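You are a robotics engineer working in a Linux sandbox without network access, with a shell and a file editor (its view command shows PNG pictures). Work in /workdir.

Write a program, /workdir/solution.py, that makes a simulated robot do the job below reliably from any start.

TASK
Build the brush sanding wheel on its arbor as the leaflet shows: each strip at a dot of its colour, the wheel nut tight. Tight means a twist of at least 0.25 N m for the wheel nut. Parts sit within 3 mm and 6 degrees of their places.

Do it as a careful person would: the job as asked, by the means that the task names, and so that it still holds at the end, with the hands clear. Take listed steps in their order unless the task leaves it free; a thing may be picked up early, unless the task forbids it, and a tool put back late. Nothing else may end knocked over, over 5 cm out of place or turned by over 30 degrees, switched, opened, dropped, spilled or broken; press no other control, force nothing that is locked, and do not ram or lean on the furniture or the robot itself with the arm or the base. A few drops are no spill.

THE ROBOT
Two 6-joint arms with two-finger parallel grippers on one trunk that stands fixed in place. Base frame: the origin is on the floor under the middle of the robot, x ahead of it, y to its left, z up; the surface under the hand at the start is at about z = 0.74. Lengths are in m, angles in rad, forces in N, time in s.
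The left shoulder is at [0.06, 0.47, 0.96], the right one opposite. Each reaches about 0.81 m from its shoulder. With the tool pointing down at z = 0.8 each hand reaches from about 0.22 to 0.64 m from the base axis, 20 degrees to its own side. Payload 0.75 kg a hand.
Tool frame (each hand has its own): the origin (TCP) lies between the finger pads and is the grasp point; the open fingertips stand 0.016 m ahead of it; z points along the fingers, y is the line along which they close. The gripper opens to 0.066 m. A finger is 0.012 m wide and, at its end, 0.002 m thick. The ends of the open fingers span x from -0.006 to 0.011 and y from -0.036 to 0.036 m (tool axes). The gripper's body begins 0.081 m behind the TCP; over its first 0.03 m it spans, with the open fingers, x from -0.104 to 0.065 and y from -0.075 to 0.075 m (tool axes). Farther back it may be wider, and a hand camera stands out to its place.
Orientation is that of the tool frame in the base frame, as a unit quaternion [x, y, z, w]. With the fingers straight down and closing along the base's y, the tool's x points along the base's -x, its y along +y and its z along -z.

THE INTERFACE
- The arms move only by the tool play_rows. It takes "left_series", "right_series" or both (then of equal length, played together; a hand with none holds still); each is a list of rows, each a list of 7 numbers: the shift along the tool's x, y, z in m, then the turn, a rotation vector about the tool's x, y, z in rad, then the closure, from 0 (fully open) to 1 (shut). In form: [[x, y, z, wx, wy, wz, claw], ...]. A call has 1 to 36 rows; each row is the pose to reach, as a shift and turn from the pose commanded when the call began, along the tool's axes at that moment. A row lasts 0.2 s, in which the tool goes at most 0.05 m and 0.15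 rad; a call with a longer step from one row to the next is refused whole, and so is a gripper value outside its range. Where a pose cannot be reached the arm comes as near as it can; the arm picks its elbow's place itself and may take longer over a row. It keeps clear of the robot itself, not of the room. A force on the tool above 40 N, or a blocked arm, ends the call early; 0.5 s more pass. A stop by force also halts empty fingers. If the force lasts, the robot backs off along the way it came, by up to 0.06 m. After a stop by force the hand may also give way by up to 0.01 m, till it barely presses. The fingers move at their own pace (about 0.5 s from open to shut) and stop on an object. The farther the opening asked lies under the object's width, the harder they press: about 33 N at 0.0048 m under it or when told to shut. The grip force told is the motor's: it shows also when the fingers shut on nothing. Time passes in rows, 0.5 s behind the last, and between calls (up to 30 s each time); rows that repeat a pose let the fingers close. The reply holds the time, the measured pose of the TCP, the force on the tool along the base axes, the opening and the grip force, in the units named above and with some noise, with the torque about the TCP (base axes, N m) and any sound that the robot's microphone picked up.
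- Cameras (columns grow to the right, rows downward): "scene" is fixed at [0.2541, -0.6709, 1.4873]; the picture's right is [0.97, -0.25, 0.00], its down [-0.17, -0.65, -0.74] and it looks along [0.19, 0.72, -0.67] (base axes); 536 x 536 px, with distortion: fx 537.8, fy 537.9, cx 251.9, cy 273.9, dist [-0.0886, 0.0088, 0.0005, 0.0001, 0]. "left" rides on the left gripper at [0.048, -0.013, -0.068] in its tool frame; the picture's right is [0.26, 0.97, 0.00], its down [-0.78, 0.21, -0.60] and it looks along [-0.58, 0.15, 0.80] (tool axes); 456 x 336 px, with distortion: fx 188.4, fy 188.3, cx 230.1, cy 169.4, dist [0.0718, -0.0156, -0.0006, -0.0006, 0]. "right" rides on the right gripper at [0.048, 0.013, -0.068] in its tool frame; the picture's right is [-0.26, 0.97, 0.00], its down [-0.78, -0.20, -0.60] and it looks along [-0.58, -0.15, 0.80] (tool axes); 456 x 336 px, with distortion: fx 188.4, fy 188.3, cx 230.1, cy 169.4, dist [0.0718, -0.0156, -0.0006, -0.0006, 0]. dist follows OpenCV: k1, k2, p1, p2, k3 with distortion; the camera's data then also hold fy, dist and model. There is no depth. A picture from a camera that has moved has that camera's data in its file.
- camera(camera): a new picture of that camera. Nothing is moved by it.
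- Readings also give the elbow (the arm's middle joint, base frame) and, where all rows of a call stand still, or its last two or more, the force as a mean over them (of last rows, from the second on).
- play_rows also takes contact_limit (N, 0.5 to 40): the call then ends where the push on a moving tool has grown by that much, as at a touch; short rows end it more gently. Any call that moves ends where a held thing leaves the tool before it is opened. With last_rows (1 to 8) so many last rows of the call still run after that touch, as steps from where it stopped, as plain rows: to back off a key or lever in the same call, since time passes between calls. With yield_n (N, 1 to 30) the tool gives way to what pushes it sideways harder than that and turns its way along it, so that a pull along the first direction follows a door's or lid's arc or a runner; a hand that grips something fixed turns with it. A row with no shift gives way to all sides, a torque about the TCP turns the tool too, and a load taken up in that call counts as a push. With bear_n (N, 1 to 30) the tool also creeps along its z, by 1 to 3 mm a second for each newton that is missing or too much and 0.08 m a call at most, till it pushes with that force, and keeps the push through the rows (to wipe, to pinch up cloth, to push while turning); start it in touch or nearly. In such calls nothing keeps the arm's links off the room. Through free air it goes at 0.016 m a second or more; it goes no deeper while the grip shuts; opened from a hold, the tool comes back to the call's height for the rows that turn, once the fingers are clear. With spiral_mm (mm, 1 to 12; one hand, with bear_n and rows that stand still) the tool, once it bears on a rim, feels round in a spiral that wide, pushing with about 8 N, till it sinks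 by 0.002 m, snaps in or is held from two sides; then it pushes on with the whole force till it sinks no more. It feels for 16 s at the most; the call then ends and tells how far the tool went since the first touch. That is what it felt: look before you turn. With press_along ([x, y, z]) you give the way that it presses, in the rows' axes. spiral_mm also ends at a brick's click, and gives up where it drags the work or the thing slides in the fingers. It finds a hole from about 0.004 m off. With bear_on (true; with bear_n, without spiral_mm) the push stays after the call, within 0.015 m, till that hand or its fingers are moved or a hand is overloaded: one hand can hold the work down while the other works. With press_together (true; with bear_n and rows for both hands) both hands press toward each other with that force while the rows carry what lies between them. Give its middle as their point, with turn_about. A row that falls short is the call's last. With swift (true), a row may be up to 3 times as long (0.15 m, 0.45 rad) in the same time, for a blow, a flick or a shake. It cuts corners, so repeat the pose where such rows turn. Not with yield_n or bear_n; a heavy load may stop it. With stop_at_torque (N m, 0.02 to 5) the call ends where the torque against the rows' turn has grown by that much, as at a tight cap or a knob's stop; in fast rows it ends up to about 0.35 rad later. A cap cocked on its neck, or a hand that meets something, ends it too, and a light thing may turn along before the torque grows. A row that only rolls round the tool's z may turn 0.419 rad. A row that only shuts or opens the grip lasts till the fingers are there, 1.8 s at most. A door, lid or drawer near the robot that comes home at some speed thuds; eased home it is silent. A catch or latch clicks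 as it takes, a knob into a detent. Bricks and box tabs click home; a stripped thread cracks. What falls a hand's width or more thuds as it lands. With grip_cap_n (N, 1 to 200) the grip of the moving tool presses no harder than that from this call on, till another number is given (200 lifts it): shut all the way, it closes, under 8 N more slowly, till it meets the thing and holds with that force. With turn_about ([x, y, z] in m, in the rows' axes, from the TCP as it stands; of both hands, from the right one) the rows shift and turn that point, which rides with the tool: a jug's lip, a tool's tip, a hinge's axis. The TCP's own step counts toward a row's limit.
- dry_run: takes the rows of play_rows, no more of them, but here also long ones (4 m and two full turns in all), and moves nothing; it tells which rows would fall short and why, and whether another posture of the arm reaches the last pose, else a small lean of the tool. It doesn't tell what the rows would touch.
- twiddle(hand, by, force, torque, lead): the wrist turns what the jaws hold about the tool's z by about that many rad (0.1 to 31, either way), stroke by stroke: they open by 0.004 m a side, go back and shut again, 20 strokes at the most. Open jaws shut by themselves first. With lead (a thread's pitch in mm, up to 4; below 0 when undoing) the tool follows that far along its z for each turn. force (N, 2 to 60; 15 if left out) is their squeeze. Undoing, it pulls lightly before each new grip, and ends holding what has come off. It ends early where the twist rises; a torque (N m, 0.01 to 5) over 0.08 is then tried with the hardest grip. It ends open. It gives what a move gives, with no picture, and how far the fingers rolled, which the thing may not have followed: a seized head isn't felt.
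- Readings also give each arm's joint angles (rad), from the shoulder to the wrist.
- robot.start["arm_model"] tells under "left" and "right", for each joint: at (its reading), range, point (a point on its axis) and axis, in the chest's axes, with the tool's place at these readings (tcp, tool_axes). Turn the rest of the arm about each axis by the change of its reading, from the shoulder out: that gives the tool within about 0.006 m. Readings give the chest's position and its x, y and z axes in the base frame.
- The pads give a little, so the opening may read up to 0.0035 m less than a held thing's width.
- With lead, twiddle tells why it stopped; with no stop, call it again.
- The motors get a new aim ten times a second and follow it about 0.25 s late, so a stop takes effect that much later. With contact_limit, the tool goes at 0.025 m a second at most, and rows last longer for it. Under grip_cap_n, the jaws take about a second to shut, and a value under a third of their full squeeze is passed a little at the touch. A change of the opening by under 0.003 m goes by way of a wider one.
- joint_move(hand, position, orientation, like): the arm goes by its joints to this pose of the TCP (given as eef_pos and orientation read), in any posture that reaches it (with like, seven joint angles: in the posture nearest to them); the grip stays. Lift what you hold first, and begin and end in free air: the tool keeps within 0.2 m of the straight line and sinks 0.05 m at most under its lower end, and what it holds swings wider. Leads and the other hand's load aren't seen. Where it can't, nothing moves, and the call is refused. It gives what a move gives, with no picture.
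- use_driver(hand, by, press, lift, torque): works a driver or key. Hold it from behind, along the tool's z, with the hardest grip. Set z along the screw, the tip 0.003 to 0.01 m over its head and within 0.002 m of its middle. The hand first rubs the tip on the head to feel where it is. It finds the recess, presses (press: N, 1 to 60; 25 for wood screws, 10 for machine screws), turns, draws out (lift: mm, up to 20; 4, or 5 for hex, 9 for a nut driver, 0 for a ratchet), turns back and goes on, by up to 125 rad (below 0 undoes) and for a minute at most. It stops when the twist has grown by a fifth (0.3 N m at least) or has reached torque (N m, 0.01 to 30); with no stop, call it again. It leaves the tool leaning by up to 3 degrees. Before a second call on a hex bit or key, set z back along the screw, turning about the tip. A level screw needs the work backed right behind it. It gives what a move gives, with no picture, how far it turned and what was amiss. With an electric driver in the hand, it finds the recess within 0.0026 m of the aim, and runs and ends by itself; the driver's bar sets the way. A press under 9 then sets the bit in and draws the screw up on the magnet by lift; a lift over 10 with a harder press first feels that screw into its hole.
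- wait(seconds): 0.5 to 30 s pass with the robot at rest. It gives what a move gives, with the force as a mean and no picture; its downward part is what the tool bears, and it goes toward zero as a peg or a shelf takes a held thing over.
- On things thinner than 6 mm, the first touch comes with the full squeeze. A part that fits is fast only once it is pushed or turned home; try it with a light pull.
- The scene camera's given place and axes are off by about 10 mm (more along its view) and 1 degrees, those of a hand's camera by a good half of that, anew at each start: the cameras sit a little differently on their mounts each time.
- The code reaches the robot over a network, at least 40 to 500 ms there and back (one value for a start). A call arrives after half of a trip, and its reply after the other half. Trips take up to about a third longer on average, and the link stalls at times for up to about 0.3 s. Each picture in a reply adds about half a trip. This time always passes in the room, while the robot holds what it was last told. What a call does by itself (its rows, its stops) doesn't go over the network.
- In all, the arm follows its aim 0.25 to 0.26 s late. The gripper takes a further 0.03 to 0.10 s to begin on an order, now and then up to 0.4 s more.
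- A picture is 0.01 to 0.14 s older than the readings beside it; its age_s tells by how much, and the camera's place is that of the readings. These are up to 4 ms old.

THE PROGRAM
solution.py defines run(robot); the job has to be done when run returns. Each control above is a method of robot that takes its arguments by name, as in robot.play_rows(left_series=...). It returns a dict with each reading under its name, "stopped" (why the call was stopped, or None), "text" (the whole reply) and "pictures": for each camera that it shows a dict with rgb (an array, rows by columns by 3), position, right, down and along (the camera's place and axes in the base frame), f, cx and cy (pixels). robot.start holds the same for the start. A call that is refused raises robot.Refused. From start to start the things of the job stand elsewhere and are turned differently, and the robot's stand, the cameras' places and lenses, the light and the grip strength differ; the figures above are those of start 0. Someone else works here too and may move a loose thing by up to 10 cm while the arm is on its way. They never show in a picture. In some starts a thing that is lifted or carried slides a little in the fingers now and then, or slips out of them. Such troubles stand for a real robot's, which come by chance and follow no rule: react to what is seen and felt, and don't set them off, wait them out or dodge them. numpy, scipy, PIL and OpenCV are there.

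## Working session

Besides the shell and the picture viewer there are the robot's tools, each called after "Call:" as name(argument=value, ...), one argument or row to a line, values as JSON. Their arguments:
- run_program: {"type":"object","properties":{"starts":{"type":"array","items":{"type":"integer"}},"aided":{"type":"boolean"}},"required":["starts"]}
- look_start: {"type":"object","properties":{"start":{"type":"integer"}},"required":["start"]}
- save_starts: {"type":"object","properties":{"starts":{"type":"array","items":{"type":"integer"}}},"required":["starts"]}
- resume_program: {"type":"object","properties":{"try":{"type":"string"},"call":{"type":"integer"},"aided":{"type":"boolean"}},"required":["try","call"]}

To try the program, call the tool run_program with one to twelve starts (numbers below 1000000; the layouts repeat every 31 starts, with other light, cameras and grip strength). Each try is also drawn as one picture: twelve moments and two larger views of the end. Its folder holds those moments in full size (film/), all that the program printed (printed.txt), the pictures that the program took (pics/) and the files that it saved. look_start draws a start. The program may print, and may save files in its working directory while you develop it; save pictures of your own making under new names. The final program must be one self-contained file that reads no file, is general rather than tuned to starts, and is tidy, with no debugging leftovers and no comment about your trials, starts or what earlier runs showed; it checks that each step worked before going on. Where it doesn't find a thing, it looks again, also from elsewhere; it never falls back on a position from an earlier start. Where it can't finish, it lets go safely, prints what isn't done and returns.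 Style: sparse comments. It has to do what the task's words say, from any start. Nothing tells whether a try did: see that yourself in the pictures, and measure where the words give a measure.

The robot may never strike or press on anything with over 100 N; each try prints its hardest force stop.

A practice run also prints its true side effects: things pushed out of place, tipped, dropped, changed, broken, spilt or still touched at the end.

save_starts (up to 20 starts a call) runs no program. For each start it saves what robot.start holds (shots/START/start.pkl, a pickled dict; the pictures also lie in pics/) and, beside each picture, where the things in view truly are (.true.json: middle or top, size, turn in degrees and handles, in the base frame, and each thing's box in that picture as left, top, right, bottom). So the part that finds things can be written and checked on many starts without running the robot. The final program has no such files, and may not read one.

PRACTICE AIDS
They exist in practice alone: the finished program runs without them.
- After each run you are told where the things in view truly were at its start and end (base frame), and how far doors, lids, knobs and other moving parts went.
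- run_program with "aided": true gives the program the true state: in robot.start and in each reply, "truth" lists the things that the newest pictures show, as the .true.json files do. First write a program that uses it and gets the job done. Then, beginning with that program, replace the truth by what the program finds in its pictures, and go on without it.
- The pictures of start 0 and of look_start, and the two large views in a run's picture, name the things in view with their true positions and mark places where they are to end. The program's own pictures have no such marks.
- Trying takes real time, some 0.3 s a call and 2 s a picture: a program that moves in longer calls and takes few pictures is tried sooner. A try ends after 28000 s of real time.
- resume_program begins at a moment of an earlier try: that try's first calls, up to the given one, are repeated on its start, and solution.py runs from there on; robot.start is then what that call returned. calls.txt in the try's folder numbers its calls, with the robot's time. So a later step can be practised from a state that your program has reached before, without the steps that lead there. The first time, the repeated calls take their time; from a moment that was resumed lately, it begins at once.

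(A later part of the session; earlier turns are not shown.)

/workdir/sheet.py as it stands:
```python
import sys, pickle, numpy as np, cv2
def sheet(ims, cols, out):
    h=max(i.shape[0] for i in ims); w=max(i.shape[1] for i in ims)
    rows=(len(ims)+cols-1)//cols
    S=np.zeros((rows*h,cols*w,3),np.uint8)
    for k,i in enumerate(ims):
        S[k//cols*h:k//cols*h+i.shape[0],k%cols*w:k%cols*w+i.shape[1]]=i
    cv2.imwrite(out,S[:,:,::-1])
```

View /workdir/v/a.png

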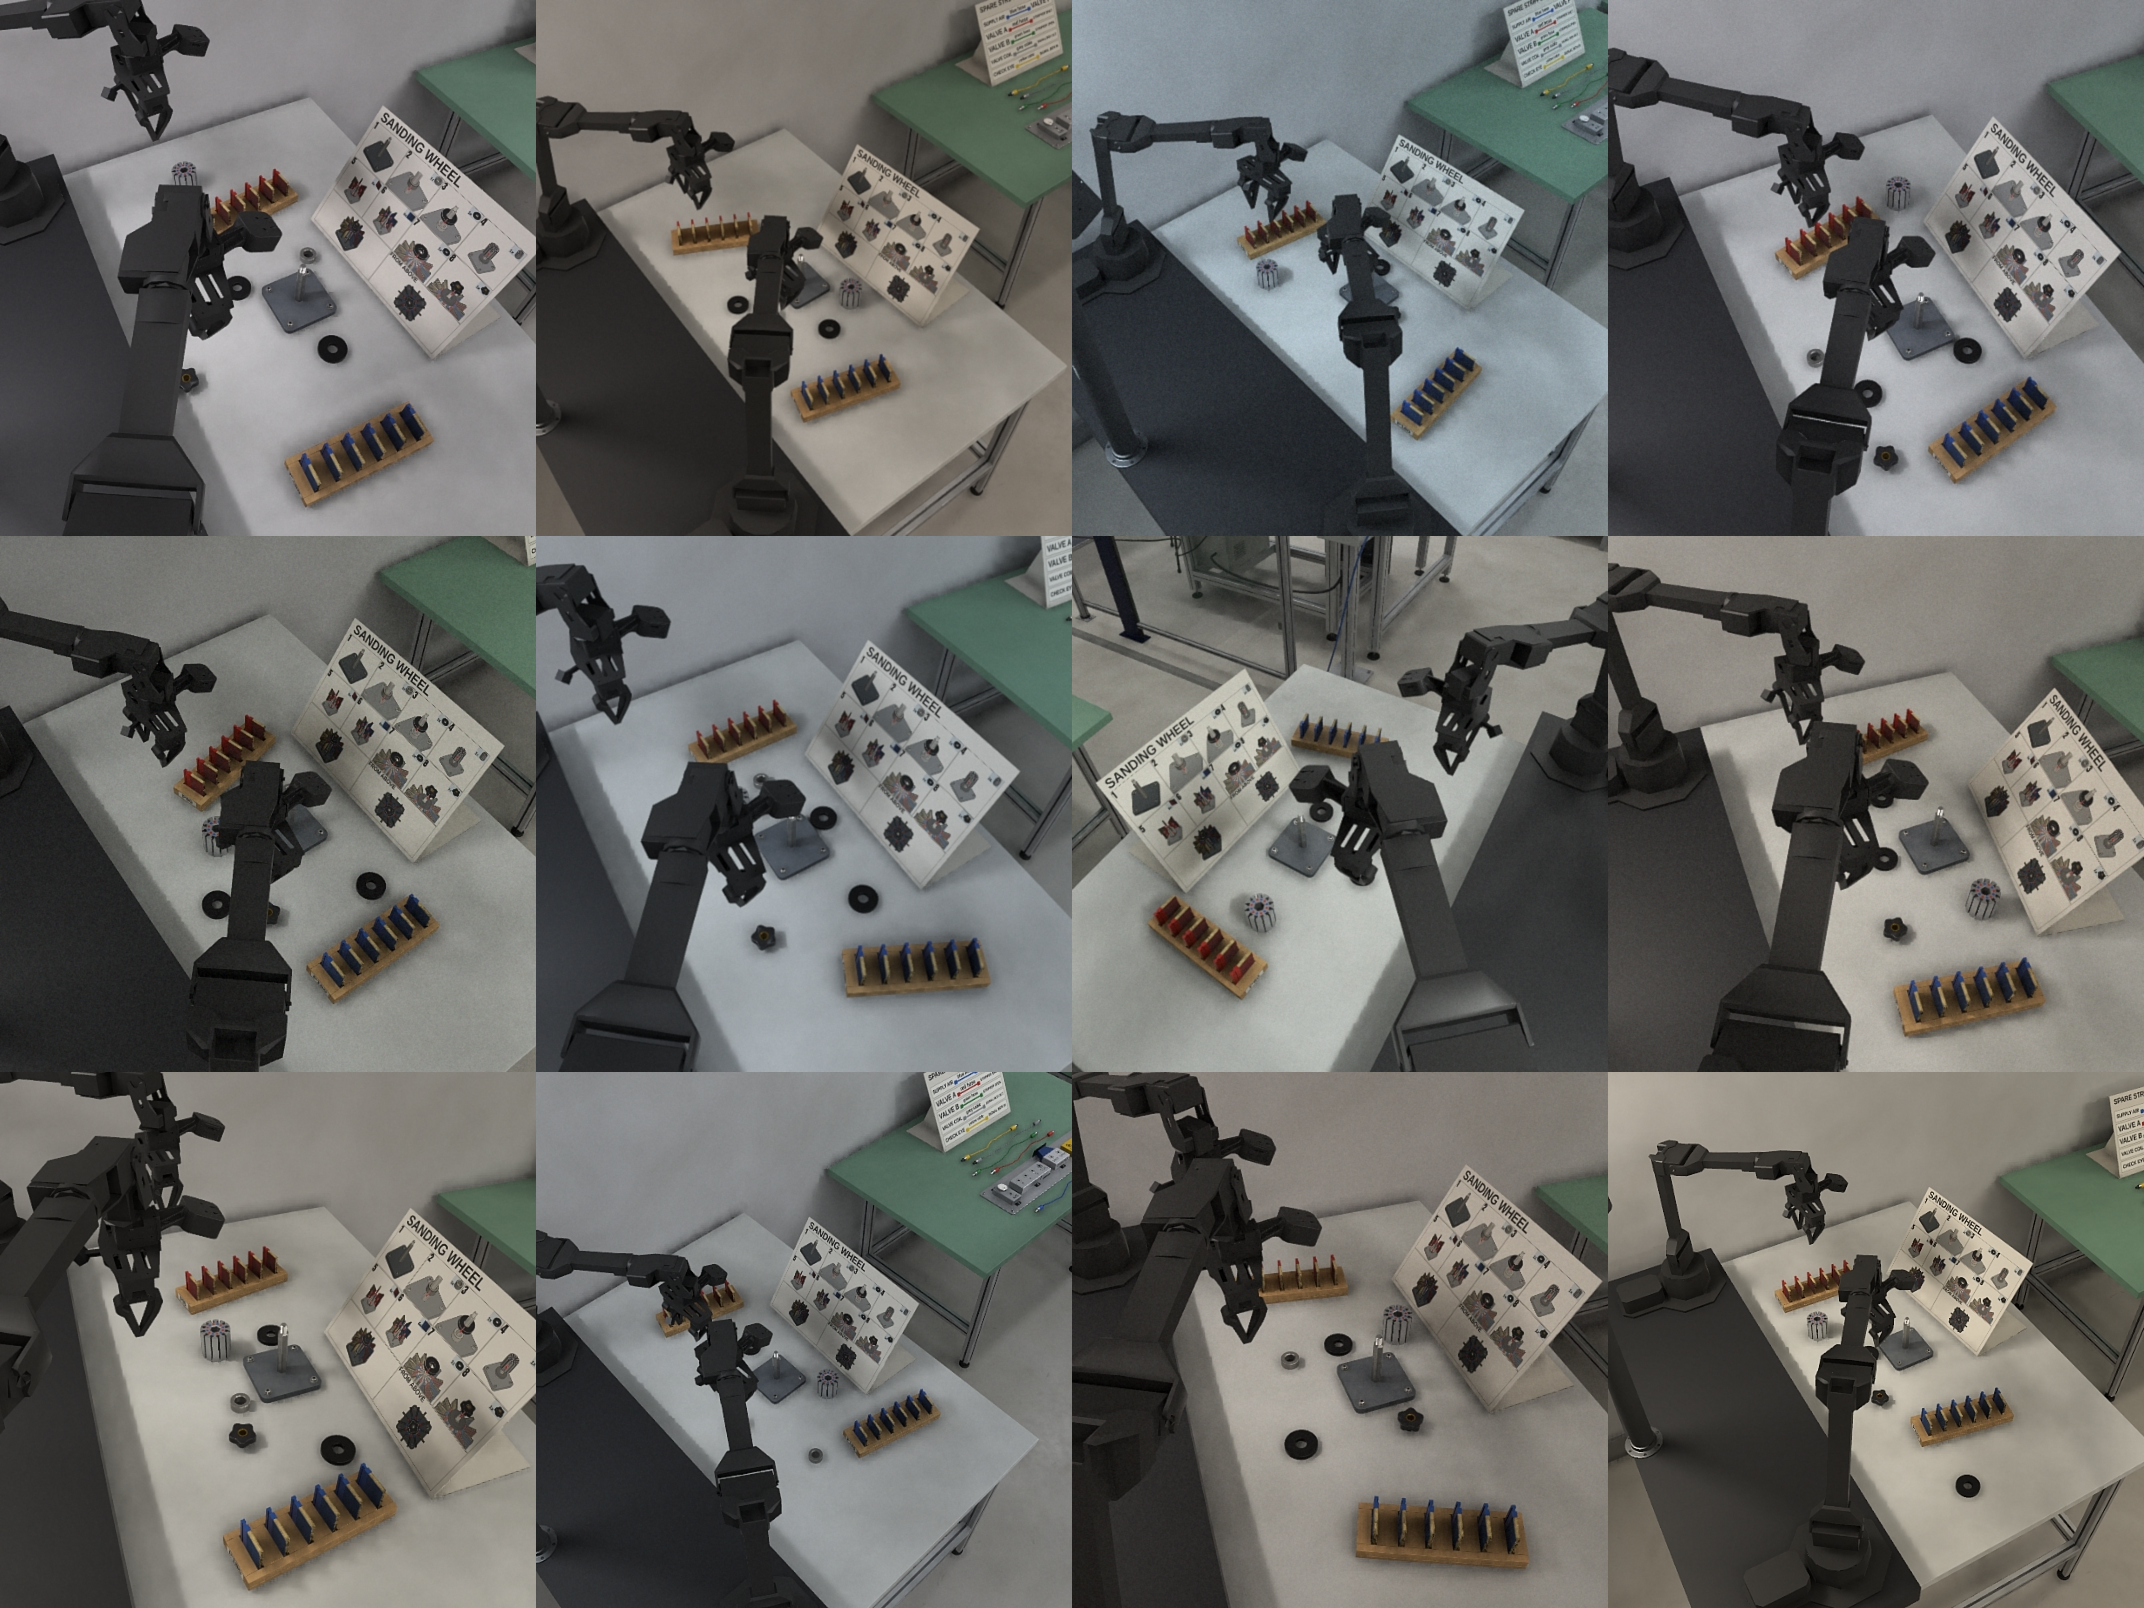

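View /workdir/v/b.png

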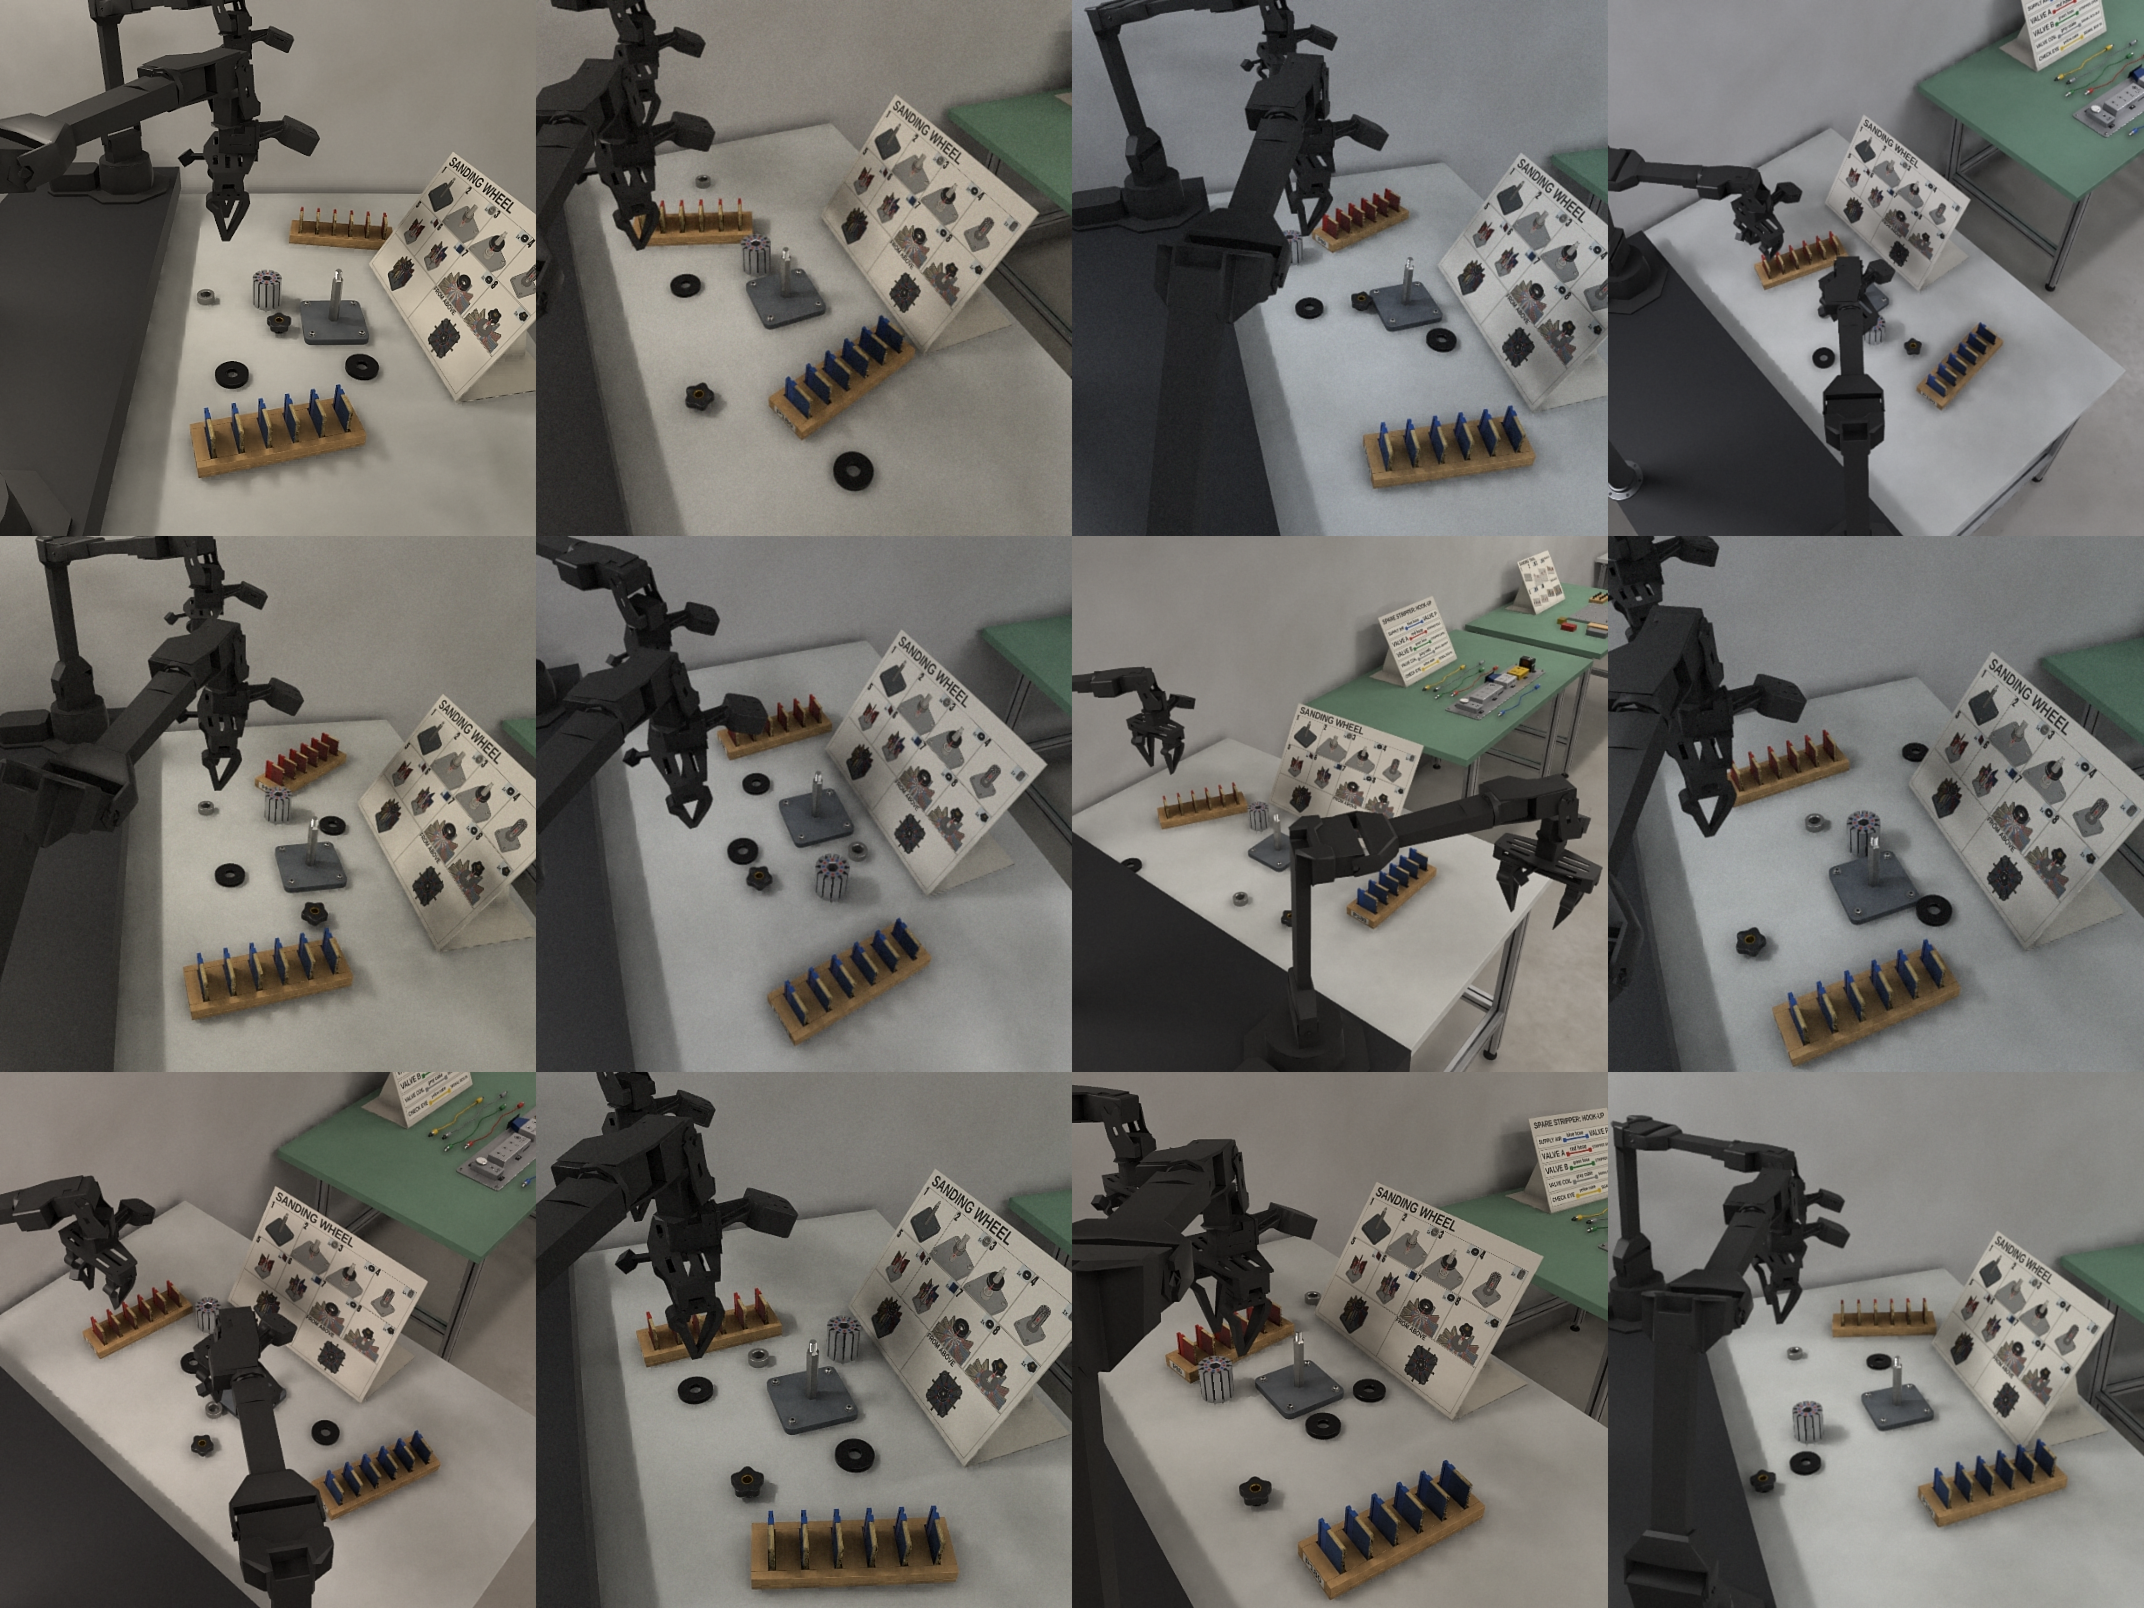

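```bash
cd /workdir; cat > solution.py <<'E'
import numpy as np, pickle, os, sys, time
from scipy.spatial.transform import Rotation as Rot
def down(yaw=0.0, pitch=0.0):
    return Rot.from_euler('z',yaw)*Rot.from_euler('y',-pitch)*Rot.from_quat([0,1,0,0])
def run(robot):
    print(os.getcwd(), os.listdir('.'), sys.version, os.cpu_count())
    print([m for m in dir(robot) if not m.startswith('_')])
    print(robot.start.get('truth'))
    log=[]
    def jm(h,p,R):
        try:
            r=robot.joint_move(hand=h,position=list(map(float,p)),orientation=R.as_quat().tolist())
            print('JM',h,p,R.as_quat().round(3),'\n',r['text'])
        except robot.Refused as e:
            print('refused',e)
    def pic(c):
        r=robot.camera(camera=c); print(r['text'], r.keys()); log.append(r)
    r=robot.play_rows(right_series=[[0,-0.04*k,0,0,0,0,0] for k in range(1,6)])
    print(r['text'], r['pictures'].keys(), r.keys())
    jm('left',[0.50,0.05,0.98],down(0,0.5)); pic('left')
    jm('left',[0.56,0.10,0.95],down(0,0.4)); pic('left')
    jm('left',[0.56,0.0,0.95],down(0,0.4)); pic('left')
    jm('left',[0.527,0.124,0.84],down(0,0.0)); pic('left')
    jm('left',[0.527,0.124,0.86],down(0,-0.5)); pic('left')
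    jm('left',[0.50,0.03,0.90],down(0,0.0)); pic('left');pic('scene')
    jm('left',[0.42,0.03,0.82],down(0,0.3)); pic('left')
    jm('left',[0.42,0.03,0.92],down(0,0.)); 
    jm('left',[0.42,0.33,0.92],down(0,0.)); 
    jm('left',[0.40,0.33,0.83],down(0.17,0.)); pic('left')
    jm('left',[0.36,0.325,0.79],down(0.17,0.3)); pic('left')
    jm('left',[0.439,0.338,0.85],down(0.17,-0.5)); pic('left')
    jm('right',[0.26,-0.06,0.80],down(0.0,0.)); pic('right')
    pickle.dump(log,open('log.pkl','wb'))
E
```

```text
(no output)
```

Call:
run_program(
  starts=[0],
  aided=true,
)

```text
start 0: the program ran to its end; ended at 20 s after 26 calls; force stops 0; side effects: none; picture: runs/004_start0/film.png
truly, at the start (base frame, m): spacer collar middle [0.414, 0.178, 0.748], turned -41.0 degrees; flange middle [0.382, 0.094, 0.745], turned -7.0 degrees; flange middle [0.523, -0.059, 0.745], turned 138.0 degrees; slotted hub middle [0.527, 0.124, 0.77], turned -1.0 degrees; coarse brush strip middle [0.439, 0.338, 0.778], turned -80.0 degrees; coarse brush strip middle [0.478, 0.345, 0.778], turned -80.0 degrees; coarse brush strip middle [0.517, 0.352, 0.778], turned -80.0 degrees; coarse brush strip middle [0.557, 0.359, 0.778], turned -80.0 degrees; coarse brush strip middle [0.596, 0.366, 0.778], turned -80.0 degrees; coarse brush strip middle [0.636, 0.373, 0.778], turned -80.0 degrees; fine brush strip middle [0.313, -0.314, 0.778], turned -71.0 degrees; fine brush strip middle [0.35, -0.3, 0.778], turned -71.0 degrees; fine brush strip middle [0.388, -0.287, 0.778], turned -71.0 degrees; fine brush strip middle [0.426, -0.274, 0.778], turned -71.0 degrees; fine brush strip middle [0.463, -0.26, 0.778], turned -71.0 degrees; fine brush strip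 middle [0.501, -0.247, 0.778], turned -71.0 degrees
truly, at the end (base frame, m): spacer collar middle [0.414, 0.178, 0.748], turned -41.0 degrees; flange middle [0.382, 0.094, 0.745], turned -7.0 degrees; flange middle [0.523, -0.059, 0.745], turned 138.0 degrees; slotted hub middle [0.527, 0.124, 0.77], turned -1.0 degrees; coarse brush strip middle [0.439, 0.338, 0.778], turned -79.0 degrees; coarse brush strip middle [0.478, 0.345, 0.778], turned -80.0 degrees; coarse brush strip middle [0.517, 0.352, 0.778], turned -80.0 degrees; coarse brush strip middle [0.557, 0.359, 0.778], turned -80.0 degrees; coarse brush strip middle [0.596, 0.366, 0.778], turned -80.0 degrees; coarse brush strip middle [0.636, 0.373, 0.778], turned -80.0 degrees; fine brush strip middle [0.313, -0.314, 0.778], turned -71.0 degrees; fine brush strip middle [0.35, -0.3, 0.778], turned -71.0 degrees; fine brush strip middle [0.388, -0.287, 0.778], turned -71.0 degrees; fine brush strip middle [0.426, -0.274, 0.778], turned -71.0 degrees; fine brush strip middle [0.463, -0.26, 0.778], turned -71.0 degrees; fine brush strip middle [0.501, -0.247, 0.778], turned -71.0 degrees
.3576, 0.3278, 0.7833]
left_orientation: [-0.087, 0.986, 0.022, 0.14]
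left_wrist_force: [9.2, -5.0, -6.5]
left_torque: [0.24, 0.2, 0.18]
left_gripper_width: 0.0659
left_finger_force: 0.0
left_joint angles: [0.569, 0.267, 0.0, 2.342, -0.562, 0.391, 1.25]
left_elbow: [0.1751, 0.3961, 1.2338]
right_eef_pos: [0.2743, -0.2914, 1.0842]
right_orientation: [-0.002, 1.0, -0.004, -0.006]
right_wrist_force: [3.8, 3.5, 1.9]
right_torque: [-0.16, 0.04, -0.04]
right_gripper_width: 0.0659
right_finger_force: 0.1
right_joint angles: [0.695, -0.251, 0.0, 1.761, 0.002, 1.649, 0.689]
right_elbow: [0.0469, -0.481, 1.2649]
chest position: [-0.0001, -0.0002, 0.9601]
chest axes: [[1.0, 0.0, 0.0], [0.0, 1.0, 0.0], [0.0, 0.0, 1.0]]
taken dict_keys(['stopped', 'text', 'taken', 'truth', 'pictures'])
JM left [0.439, 0.338, 0.85] [-0.082  0.965 -0.021 -0.247] 
 t: 17.7
left_eef_pos: [0.4348, 0.3389, 0.8443]
left_orientation: [-0.082, 0.964, -0.015, -0.252]
left_wrist_force: [-12.5, 3.1, 1.1]
left_torque: [0.1, -0.37, 0.02]
left_gripper_width: 0.0659
left_finger_force: 0.0
left_joint angles: [0.244, 0.63, 0.0, 1.459, 0.187, 1.531, 0.36]
left_elbow: [0.278, 0.416, 1.167]
right_eef_pos: [0.2741, -0.2915, 1.0844]
right_orientation: [-0.002, 1.0, -0.004, -0.006]
right_wrist_force: [3.6, 3.2, 1.7]
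right_torque: [-0.11, 0.07, 0.0]
right_gripper_width: 0.0659
right_finger_force: 0.0
right_joint angles: [0.695, -0.253, 0.0, 1.761, 0.002, 1.649, 0.689]
right_elbow: [0.0469, -0.481, 1.2649]
chest position: [-0.0001, -0.0002, 0.9601]
chest axes: [[1.0, 0.0, 0.0], [0.0, 1.0, 0.0], [0.0, 0.0, 1.0]]
taken dict_keys(['stopped', 'text', 'taken', 'truth', 'pictures'])
JM right [0.26, -0.06, 0.8] [0. 1. 0. 0.] 
 t: 19.7
left_eef_pos: [0.4352, 0.3391, 0.8444]
left_orientation: [-0.083, 0.964, -0.016, -0.252]
left_wrist_force: [-12.3, 2.6, 1.6]
left_torque: [0.07, -0.32, 0.01]
left_gripper_width: 0.0659
left_finger_force: 0.0
left_joint angles: [0.243, 0.63, 0.0, 1.457, 0.188, 1.531, 0.36]
left_elbow: [0.278, 0.416, 1.167]
right_eef_pos: [0.2568, -0.0665, 0.7943]
right_orientation: [-0.004, 1.0, -0.01, -0.005]
right_wrist_force: [-5.5, -9.4, 3.5]
right_torque: [-0.27, 0.08, 0.03]
right_gripper_width: 0.0659
right_finger_force: 0.0
right_joint angles: [1.117, 0.585, 0.0, 1.642, 0.002, 0.935, 1.108]
right_elbow: [0.154, -0.2759, 1.177]
chest position: [-0.0001, -0.0002, 0.9601]
chest axes: [[1.0, 0.0, 0.0], [0.0, 1.0, 0.0], [0.0, 0.0, 1.0]]
taken dict_keys(['stopped', 'text', 'taken', 'truth', 'pictures'])
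```

```bash
cd /workdir; ls -R runs/004_start0 | head -70; head -c 600 runs/004_start0/printed.txt; echo; grep -v -E "^(right_|chest|left_(elbow|torque|finger|gripper|joint))" runs/004_start0/printed.txt | tail -n +4 | cut -c1-250 | head -50; cat runs/004_start0/calls.txt | head
```

```text
runs/004_start0:
calls.txt
film
film.png
log.pkl
pics
printed.txt
solution.py

runs/004_start0/film:
00_0s.png
01_0s.png
02_5s.png
03_5s.png
04_7s.png
05_7s.png
06_13s.png
07_13s.png
08_18s.png
09_18s.png
10_20s.png
11_20s.png

runs/004_start0/pics:
000_left.json
000_left.png
000_right.json
000_right.png
000_scene.json
000_scene.png
003_left.json
003_left.png
005_left.json
005_left.png
008_left.json
008_left.png
010_left.json
010_left.png
012_left.json
012_left.png
014_left.json
014_left.png
015_scene.json
015_scene.png
017_left.json
017_left.png
022_left.json
022_left.png
024_left.json
024_left.png
027_left.json
027_left.png
029_right.json
029_right.png
/workdir/runs/004_start0 ['.link', 'solution.py', 'printed.txt', 'pics'] 3.13.15 (main, Aug  5 2026, 12:25:43) [GCC 15.3.0] 2
['Refused', 'start']
[{'name': 'spacer collar', 'centre': [0.414, 0.178, 0.748], 'size': [0.036, 0.036, 0.016], 'yaw': -41.0, 'tilt': 0, 'foot_top_z': [0.74, 0.756]}, {'name': 'flange', 'centre': [0.382, 0.094, 0.745], 'size': [0.058, 0.058, 0.01], 'yaw': -7.0, 'tilt': 0, 'foot_top_z': [0.74, 0.75]}, {'name': 'flange', 'centre': [0.523, -0.059, 0.745], 'size': [0.058, 0.058, 0.01], 'yaw': 138.0, 'tilt': 0, 'foot_top_z': [0.74, 0.75]}, {'name': 'slotted hub', 'centre': [
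t: 1.9
left_eef_pos: [0.3449, 0.2365, 1.0574]
left_orientation: [0.001, 1.0, 0.005, -0.006]
left_wrist_force: [-0.1, -0.5, 0.3]
right joints allow a turn about the tool's z of: [2.269, -3.665]
JM left [0.5, 0.05, 0.98] [0.    0.969 0.    0.247] 
 t: 3.5
left_eef_pos: [0.4967, 0.0522, 0.9688]
left_orientation: [0.003, 0.972, 0.011, 0.235]
left_wrist_force: [-12.4, 15.5, -3.3]
taken dict_keys(['stopped', 'text', 'taken', 'truth', 'pictures'])
JM left [0.56, 0.1, 0.95] [0.    0.98  0.    0.199] 
 t: 4.7
left_eef_pos: [0.5628, 0.1082, 0.9399]
left_orientation: [-0.008, 0.981, 0.01, 0.192]
left_wrist_force: [-18.1, 17.2, -4.9]
taken dict_keys(['stopped', 'text', 'taken', 'truth', 'pictures'])
refused it found no way there; nothing moved
taken dict_keys(['stopped', 'text', 'taken', 'truth', 'pictures'])
JM left [0.527, 0.124, 0.84] [0. 1. 0. 0.] 
 t: 6.3
left_eef_pos: [0.5278, 0.1263, 0.8352]
left_orientation: [-0.003, 1.0, 0.005, 0.002]
left_wrist_force: [1.7, -0.3, 3.0]
taken dict_keys(['stopped', 'text', 'taken', 'truth', 'pictures'])
refused it found no way there; nothing moved
taken dict_keys(['stopped', 'text', 'taken', 'truth', 'pictures'])
refused it found no way there; nothing moved
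taken dict_keys(['stopped', 'text', 'taken', 'truth', 'pictures'])
taken dict_keys(['stopped', 'text', 'taken', 'truth', 'pictures'])
JM left [0.42, 0.03, 0.82] [0.    0.989 0.    0.149] 
 t: 8.7
left_eef_pos: [0.4134, 0.0333, 0.7981]
left_orientation: [0.005, 0.991, 0.017, 0.134]
left_wrist_force: [12.6, -19.5, -6.3]
taken dict_keys(['stopped', 'text', 'taken', 'truth', 'pictures'])
JM left [0.42, 0.03, 0.92] [0. 1. 0. 0.] 
 t: 10.4
left_eef_pos: [0.4183, 0.0317, 0.9105]
left_orientation: [0.0, 1.0, 0.009, -0.003]
left_wrist_force: [-16.4, 18.7, -3.1]
JM left [0.42, 0.33, 0.92] [0. 1. 0. 0.] 
 t: 12.6
left_eef_pos: [0.4183, 0.3305, 0.9101]
left_orientation: [-0.001, 1.0, 0.005, -0.013]
left_wrist_force: [12.3, -5.4, -1.2]
JM left [0.4, 0.33, 0.83] [-0.085  0.996  0.     0.   ] 
 t: 13.7
left_eef_pos: [0.3993, 0.3312, 0.8294]
left_orientation: [-0.085, 0.996, 0.003, -0.004]
1 1.9 s play_rows
2 3.5 s joint_move
3 3.6 s camera
4 4.7 s joint_move
5 4.8 s camera
6 5.2 s camera
7 6.3 s joint_move
8 6.5 s camera
9 6.8 s camera
10 7.1 s camera
```

```bash
cd /workdir; cat > show.py <<'E'
import sys, glob
from sheet import *
# usage: show.py rundir scale cols name...
d=sys.argv[1]; sc=float(sys.argv[2]); cols=int(sys.argv[3])
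ims=[]
for n in sys.argv[4:]:
    crop=None
    if ':' in n:
        n,c=n.split(':'); crop=list(map(int,c.split(',')))
    for f in sorted(glob.glob(f'{d}/pics/{n}*.png')):
        i=cv2.imread(f)[:,:,::-1]
        if crop: i=i[crop[1]:crop[3],crop[0]:crop[2]]
        i=cv2.resize(i,None,fx=sc,fy=sc,interpolation=cv2.INTER_CUBIC)
        cv2.putText(i,f.split('/')[-1][:-4],(3,14),0,0.5,(255,255,0),1)
        ims.append(i)
sheet(ims,cols,'v/a.png')
E
python3 show.py runs/004_start0 2 2 003 005 008 017 022 024
```

```text
(no output)
```

View /workdir/v/a.png

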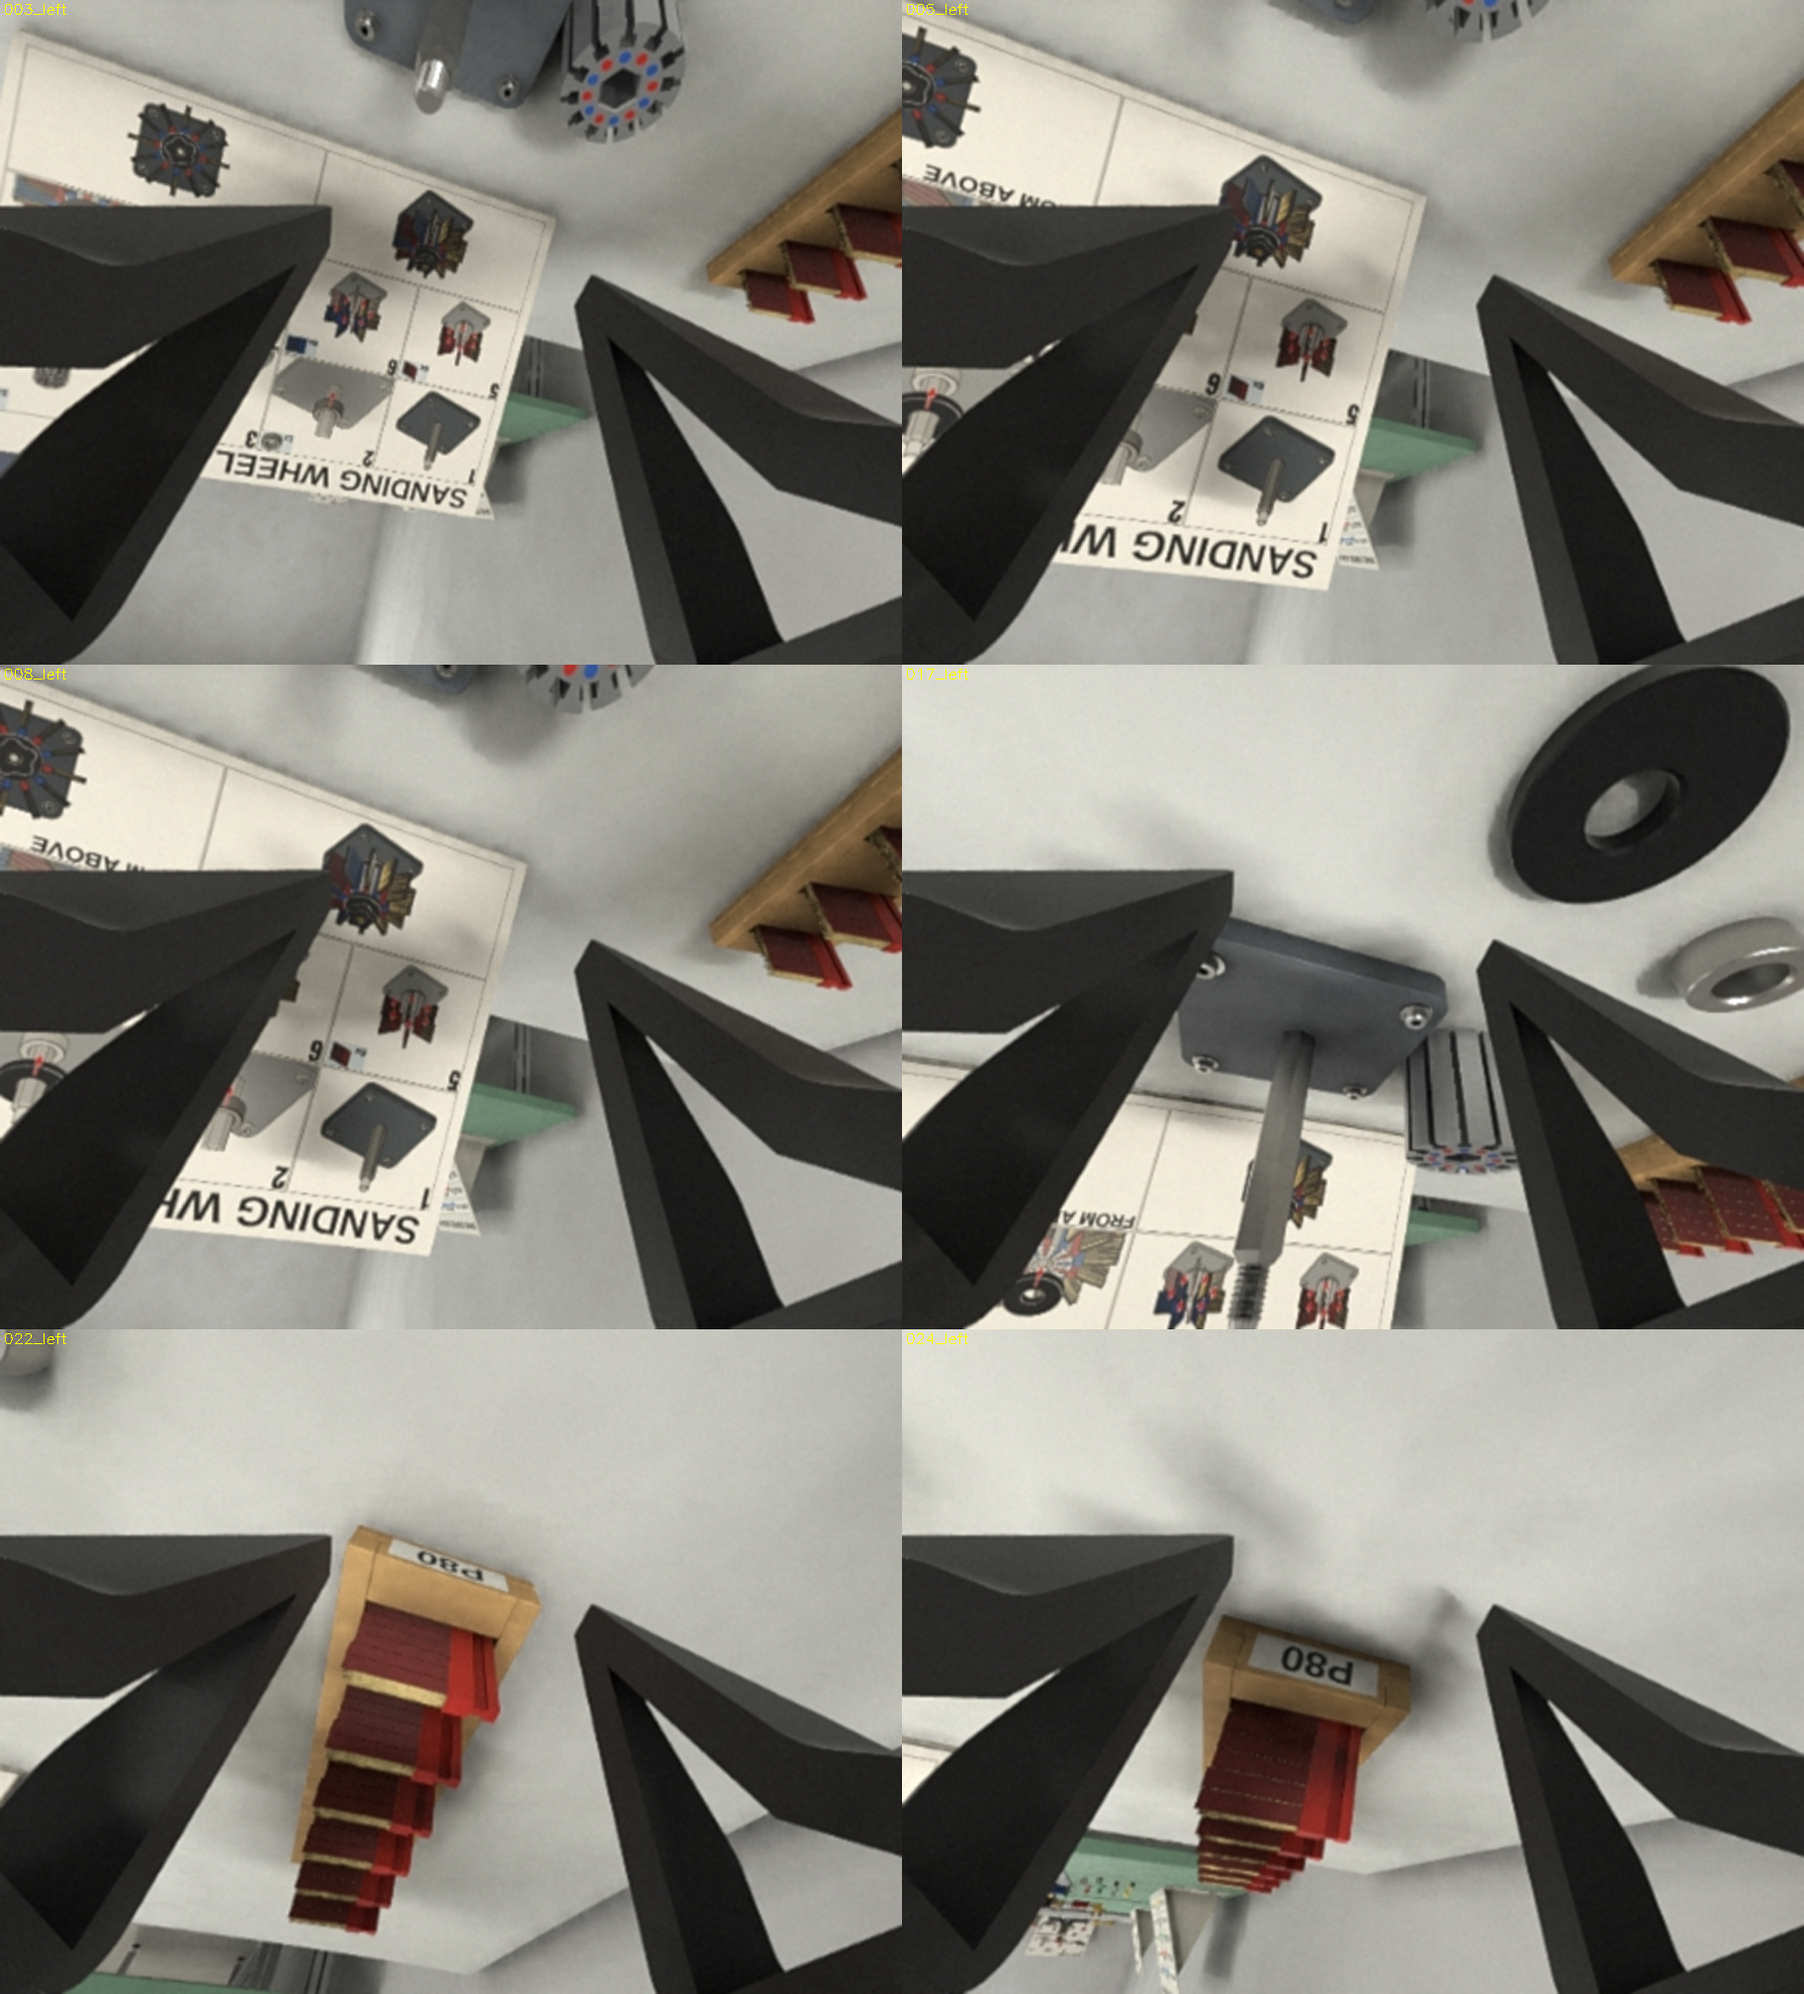

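```bash
cd /workdir; python3 show.py runs/004_start0 4 2 010:130,40,330,220 027:130,40,330,220 029:130,40,330,220 022:130,80,330,260
```

```text
(no output)
```

View /workdir/v/a.png

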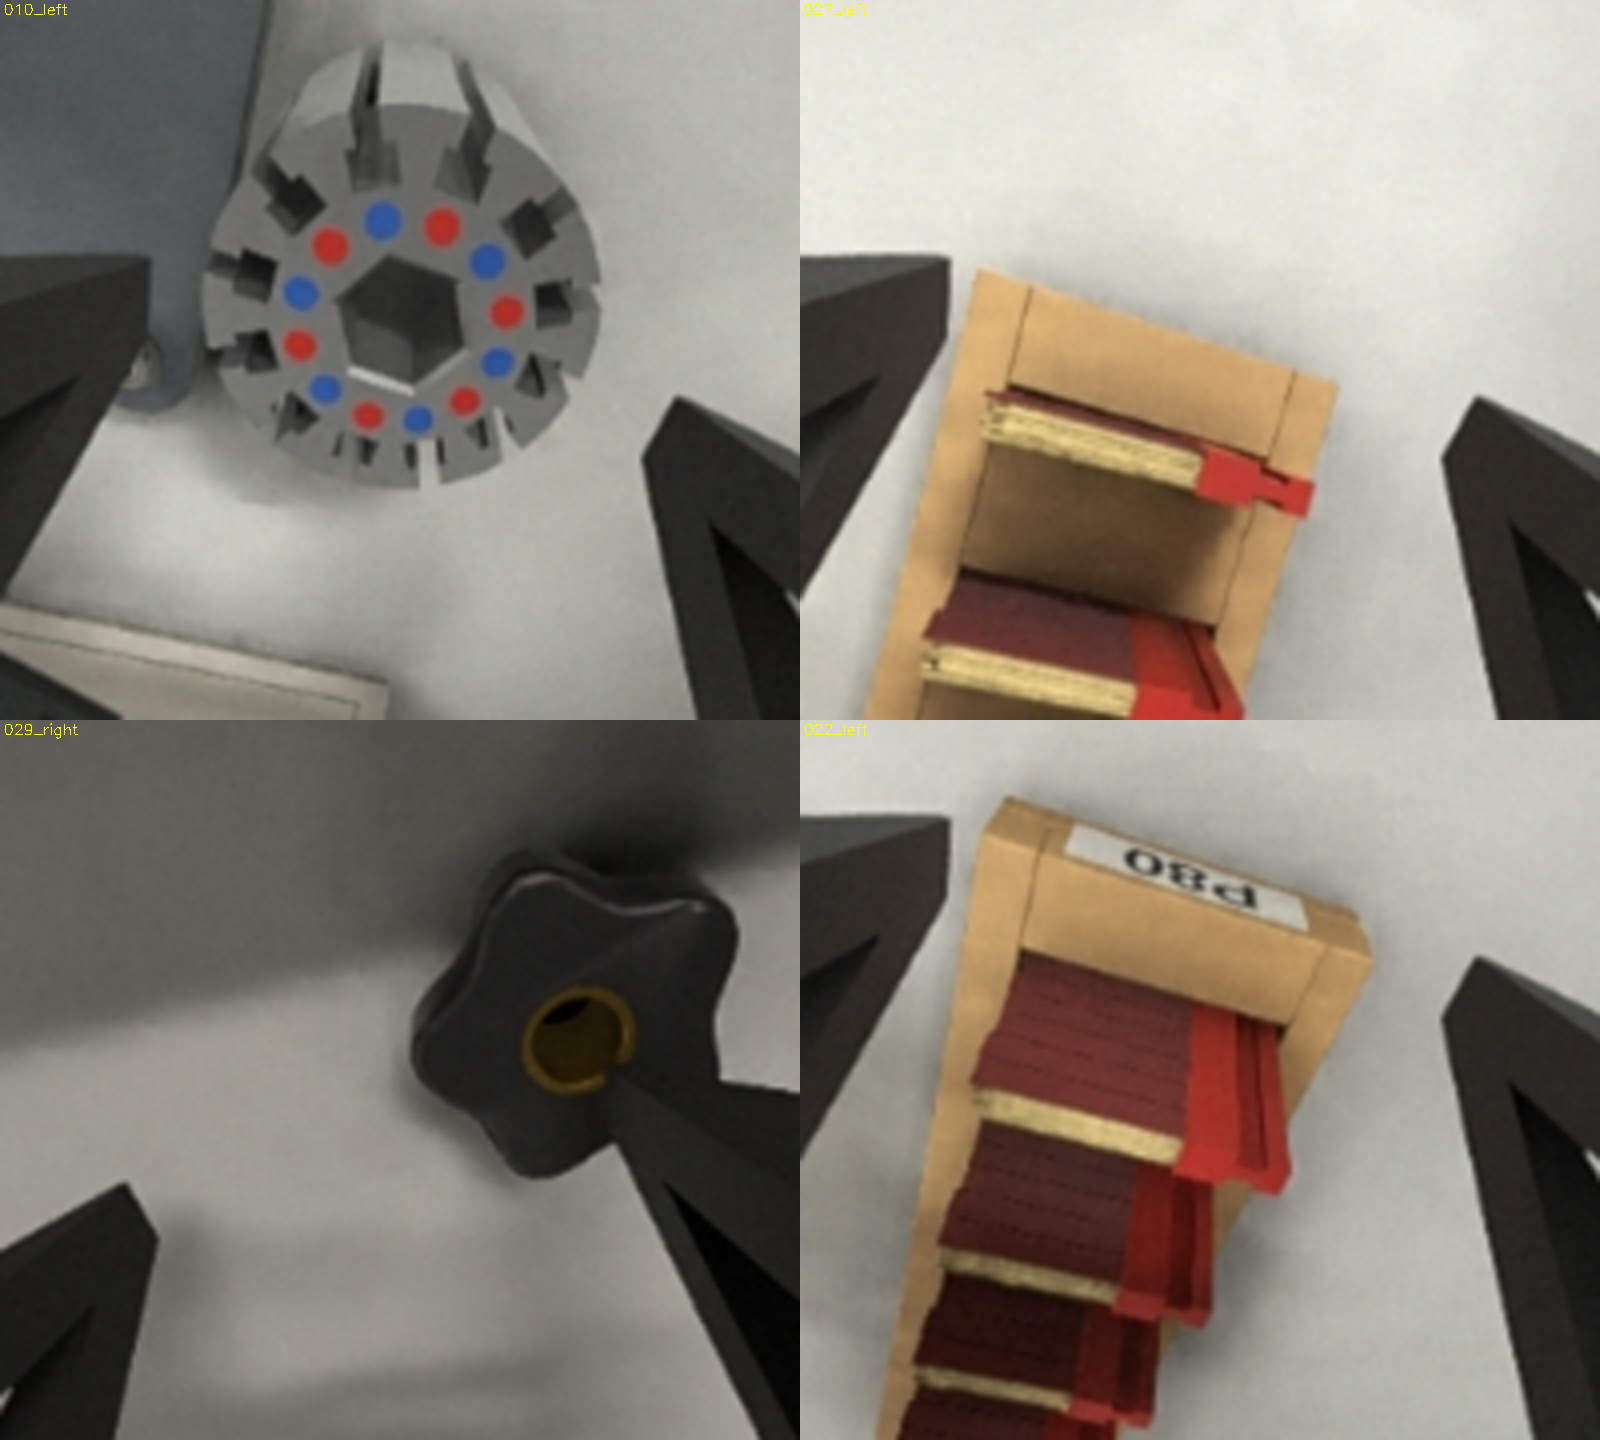

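```bash
cd /workdir; cat > common.py <<'E'
import numpy as np, cv2, pickle, json, glob
from sheet import sheet
def K(p): return np.array([[p['f'],0,p['cx']],[0,p['fy'],p['cy']],[0,0,1]])
def Rc(p): return np.array([p['right'],p['down'],p['along']]).T
def back(p,uv,z):
    n=cv2.undistortPoints(np.array(uv,float).reshape(-1,1,2),K(p),np.array(p['dist'],float)).reshape(-1,2)
    d=np.c_[n,np.ones(len(n))]@Rc(p).T
    o=np.array(p['position'])
    return o+d*((z-o[2])/d[:,2])[:,None]
def proj(p,X):
    Xc=(np.array(X,float).reshape(-1,3)-np.array(p['position']))@Rc(p)
    return cv2.projectPoints(Xc,np.zeros(3),np.zeros(3),K(p),np.array(p['dist'],float))[0].reshape(-1,2)
def topview(p,z,x0=0.2,x1=0.85,y0=-0.55,y1=0.55,res=0.002):
    xs=np.arange(x1,x0,-res); ys=np.arange(y1,y0,-res)
    X,Y=np.meshgrid(xs,ys,indexing='ij')
    uv=proj(p,np.c_[X.ravel(),Y.ravel(),np.full(X.size,z)]).reshape(*X.shape,2).astype(np.float32)
    return cv2.remap(p['rgb'],uv[...,0],uv[...,1],cv2.INTER_CUBIC)
def start(s): return pickle.load(open(f'shots/{s}/start.pkl','rb'))
def loadpic(f):
    p=json.load(open(f[:-4]+'.json')); p['rgb']=cv2.imread(f)[:,:,::-1].copy(); return p
E
python3 -c "
from common import *
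ims=[]
for s in range(31):
    p=start(s)['pictures']['scene']
    i=topview(p,0.752,0.35,0.75,-0.2,0.25,0.002)
    for x in (0.45,0.5,0.55,0.6,0.65): cv2.line(i,(0,int((0.75-x)/0.002)),(8,int((0.75-x)/0.002)),(255,0,0))
    cv2.drawMarker(i,(125,125),(255,255,0),0,8)
    cv2.putText(i,str(s),(3,14),0,0.5,(255,255,0),1)
    ims.append(i)
sheet(ims,7,'v/a.png')
"
```

```text
(no output)
```

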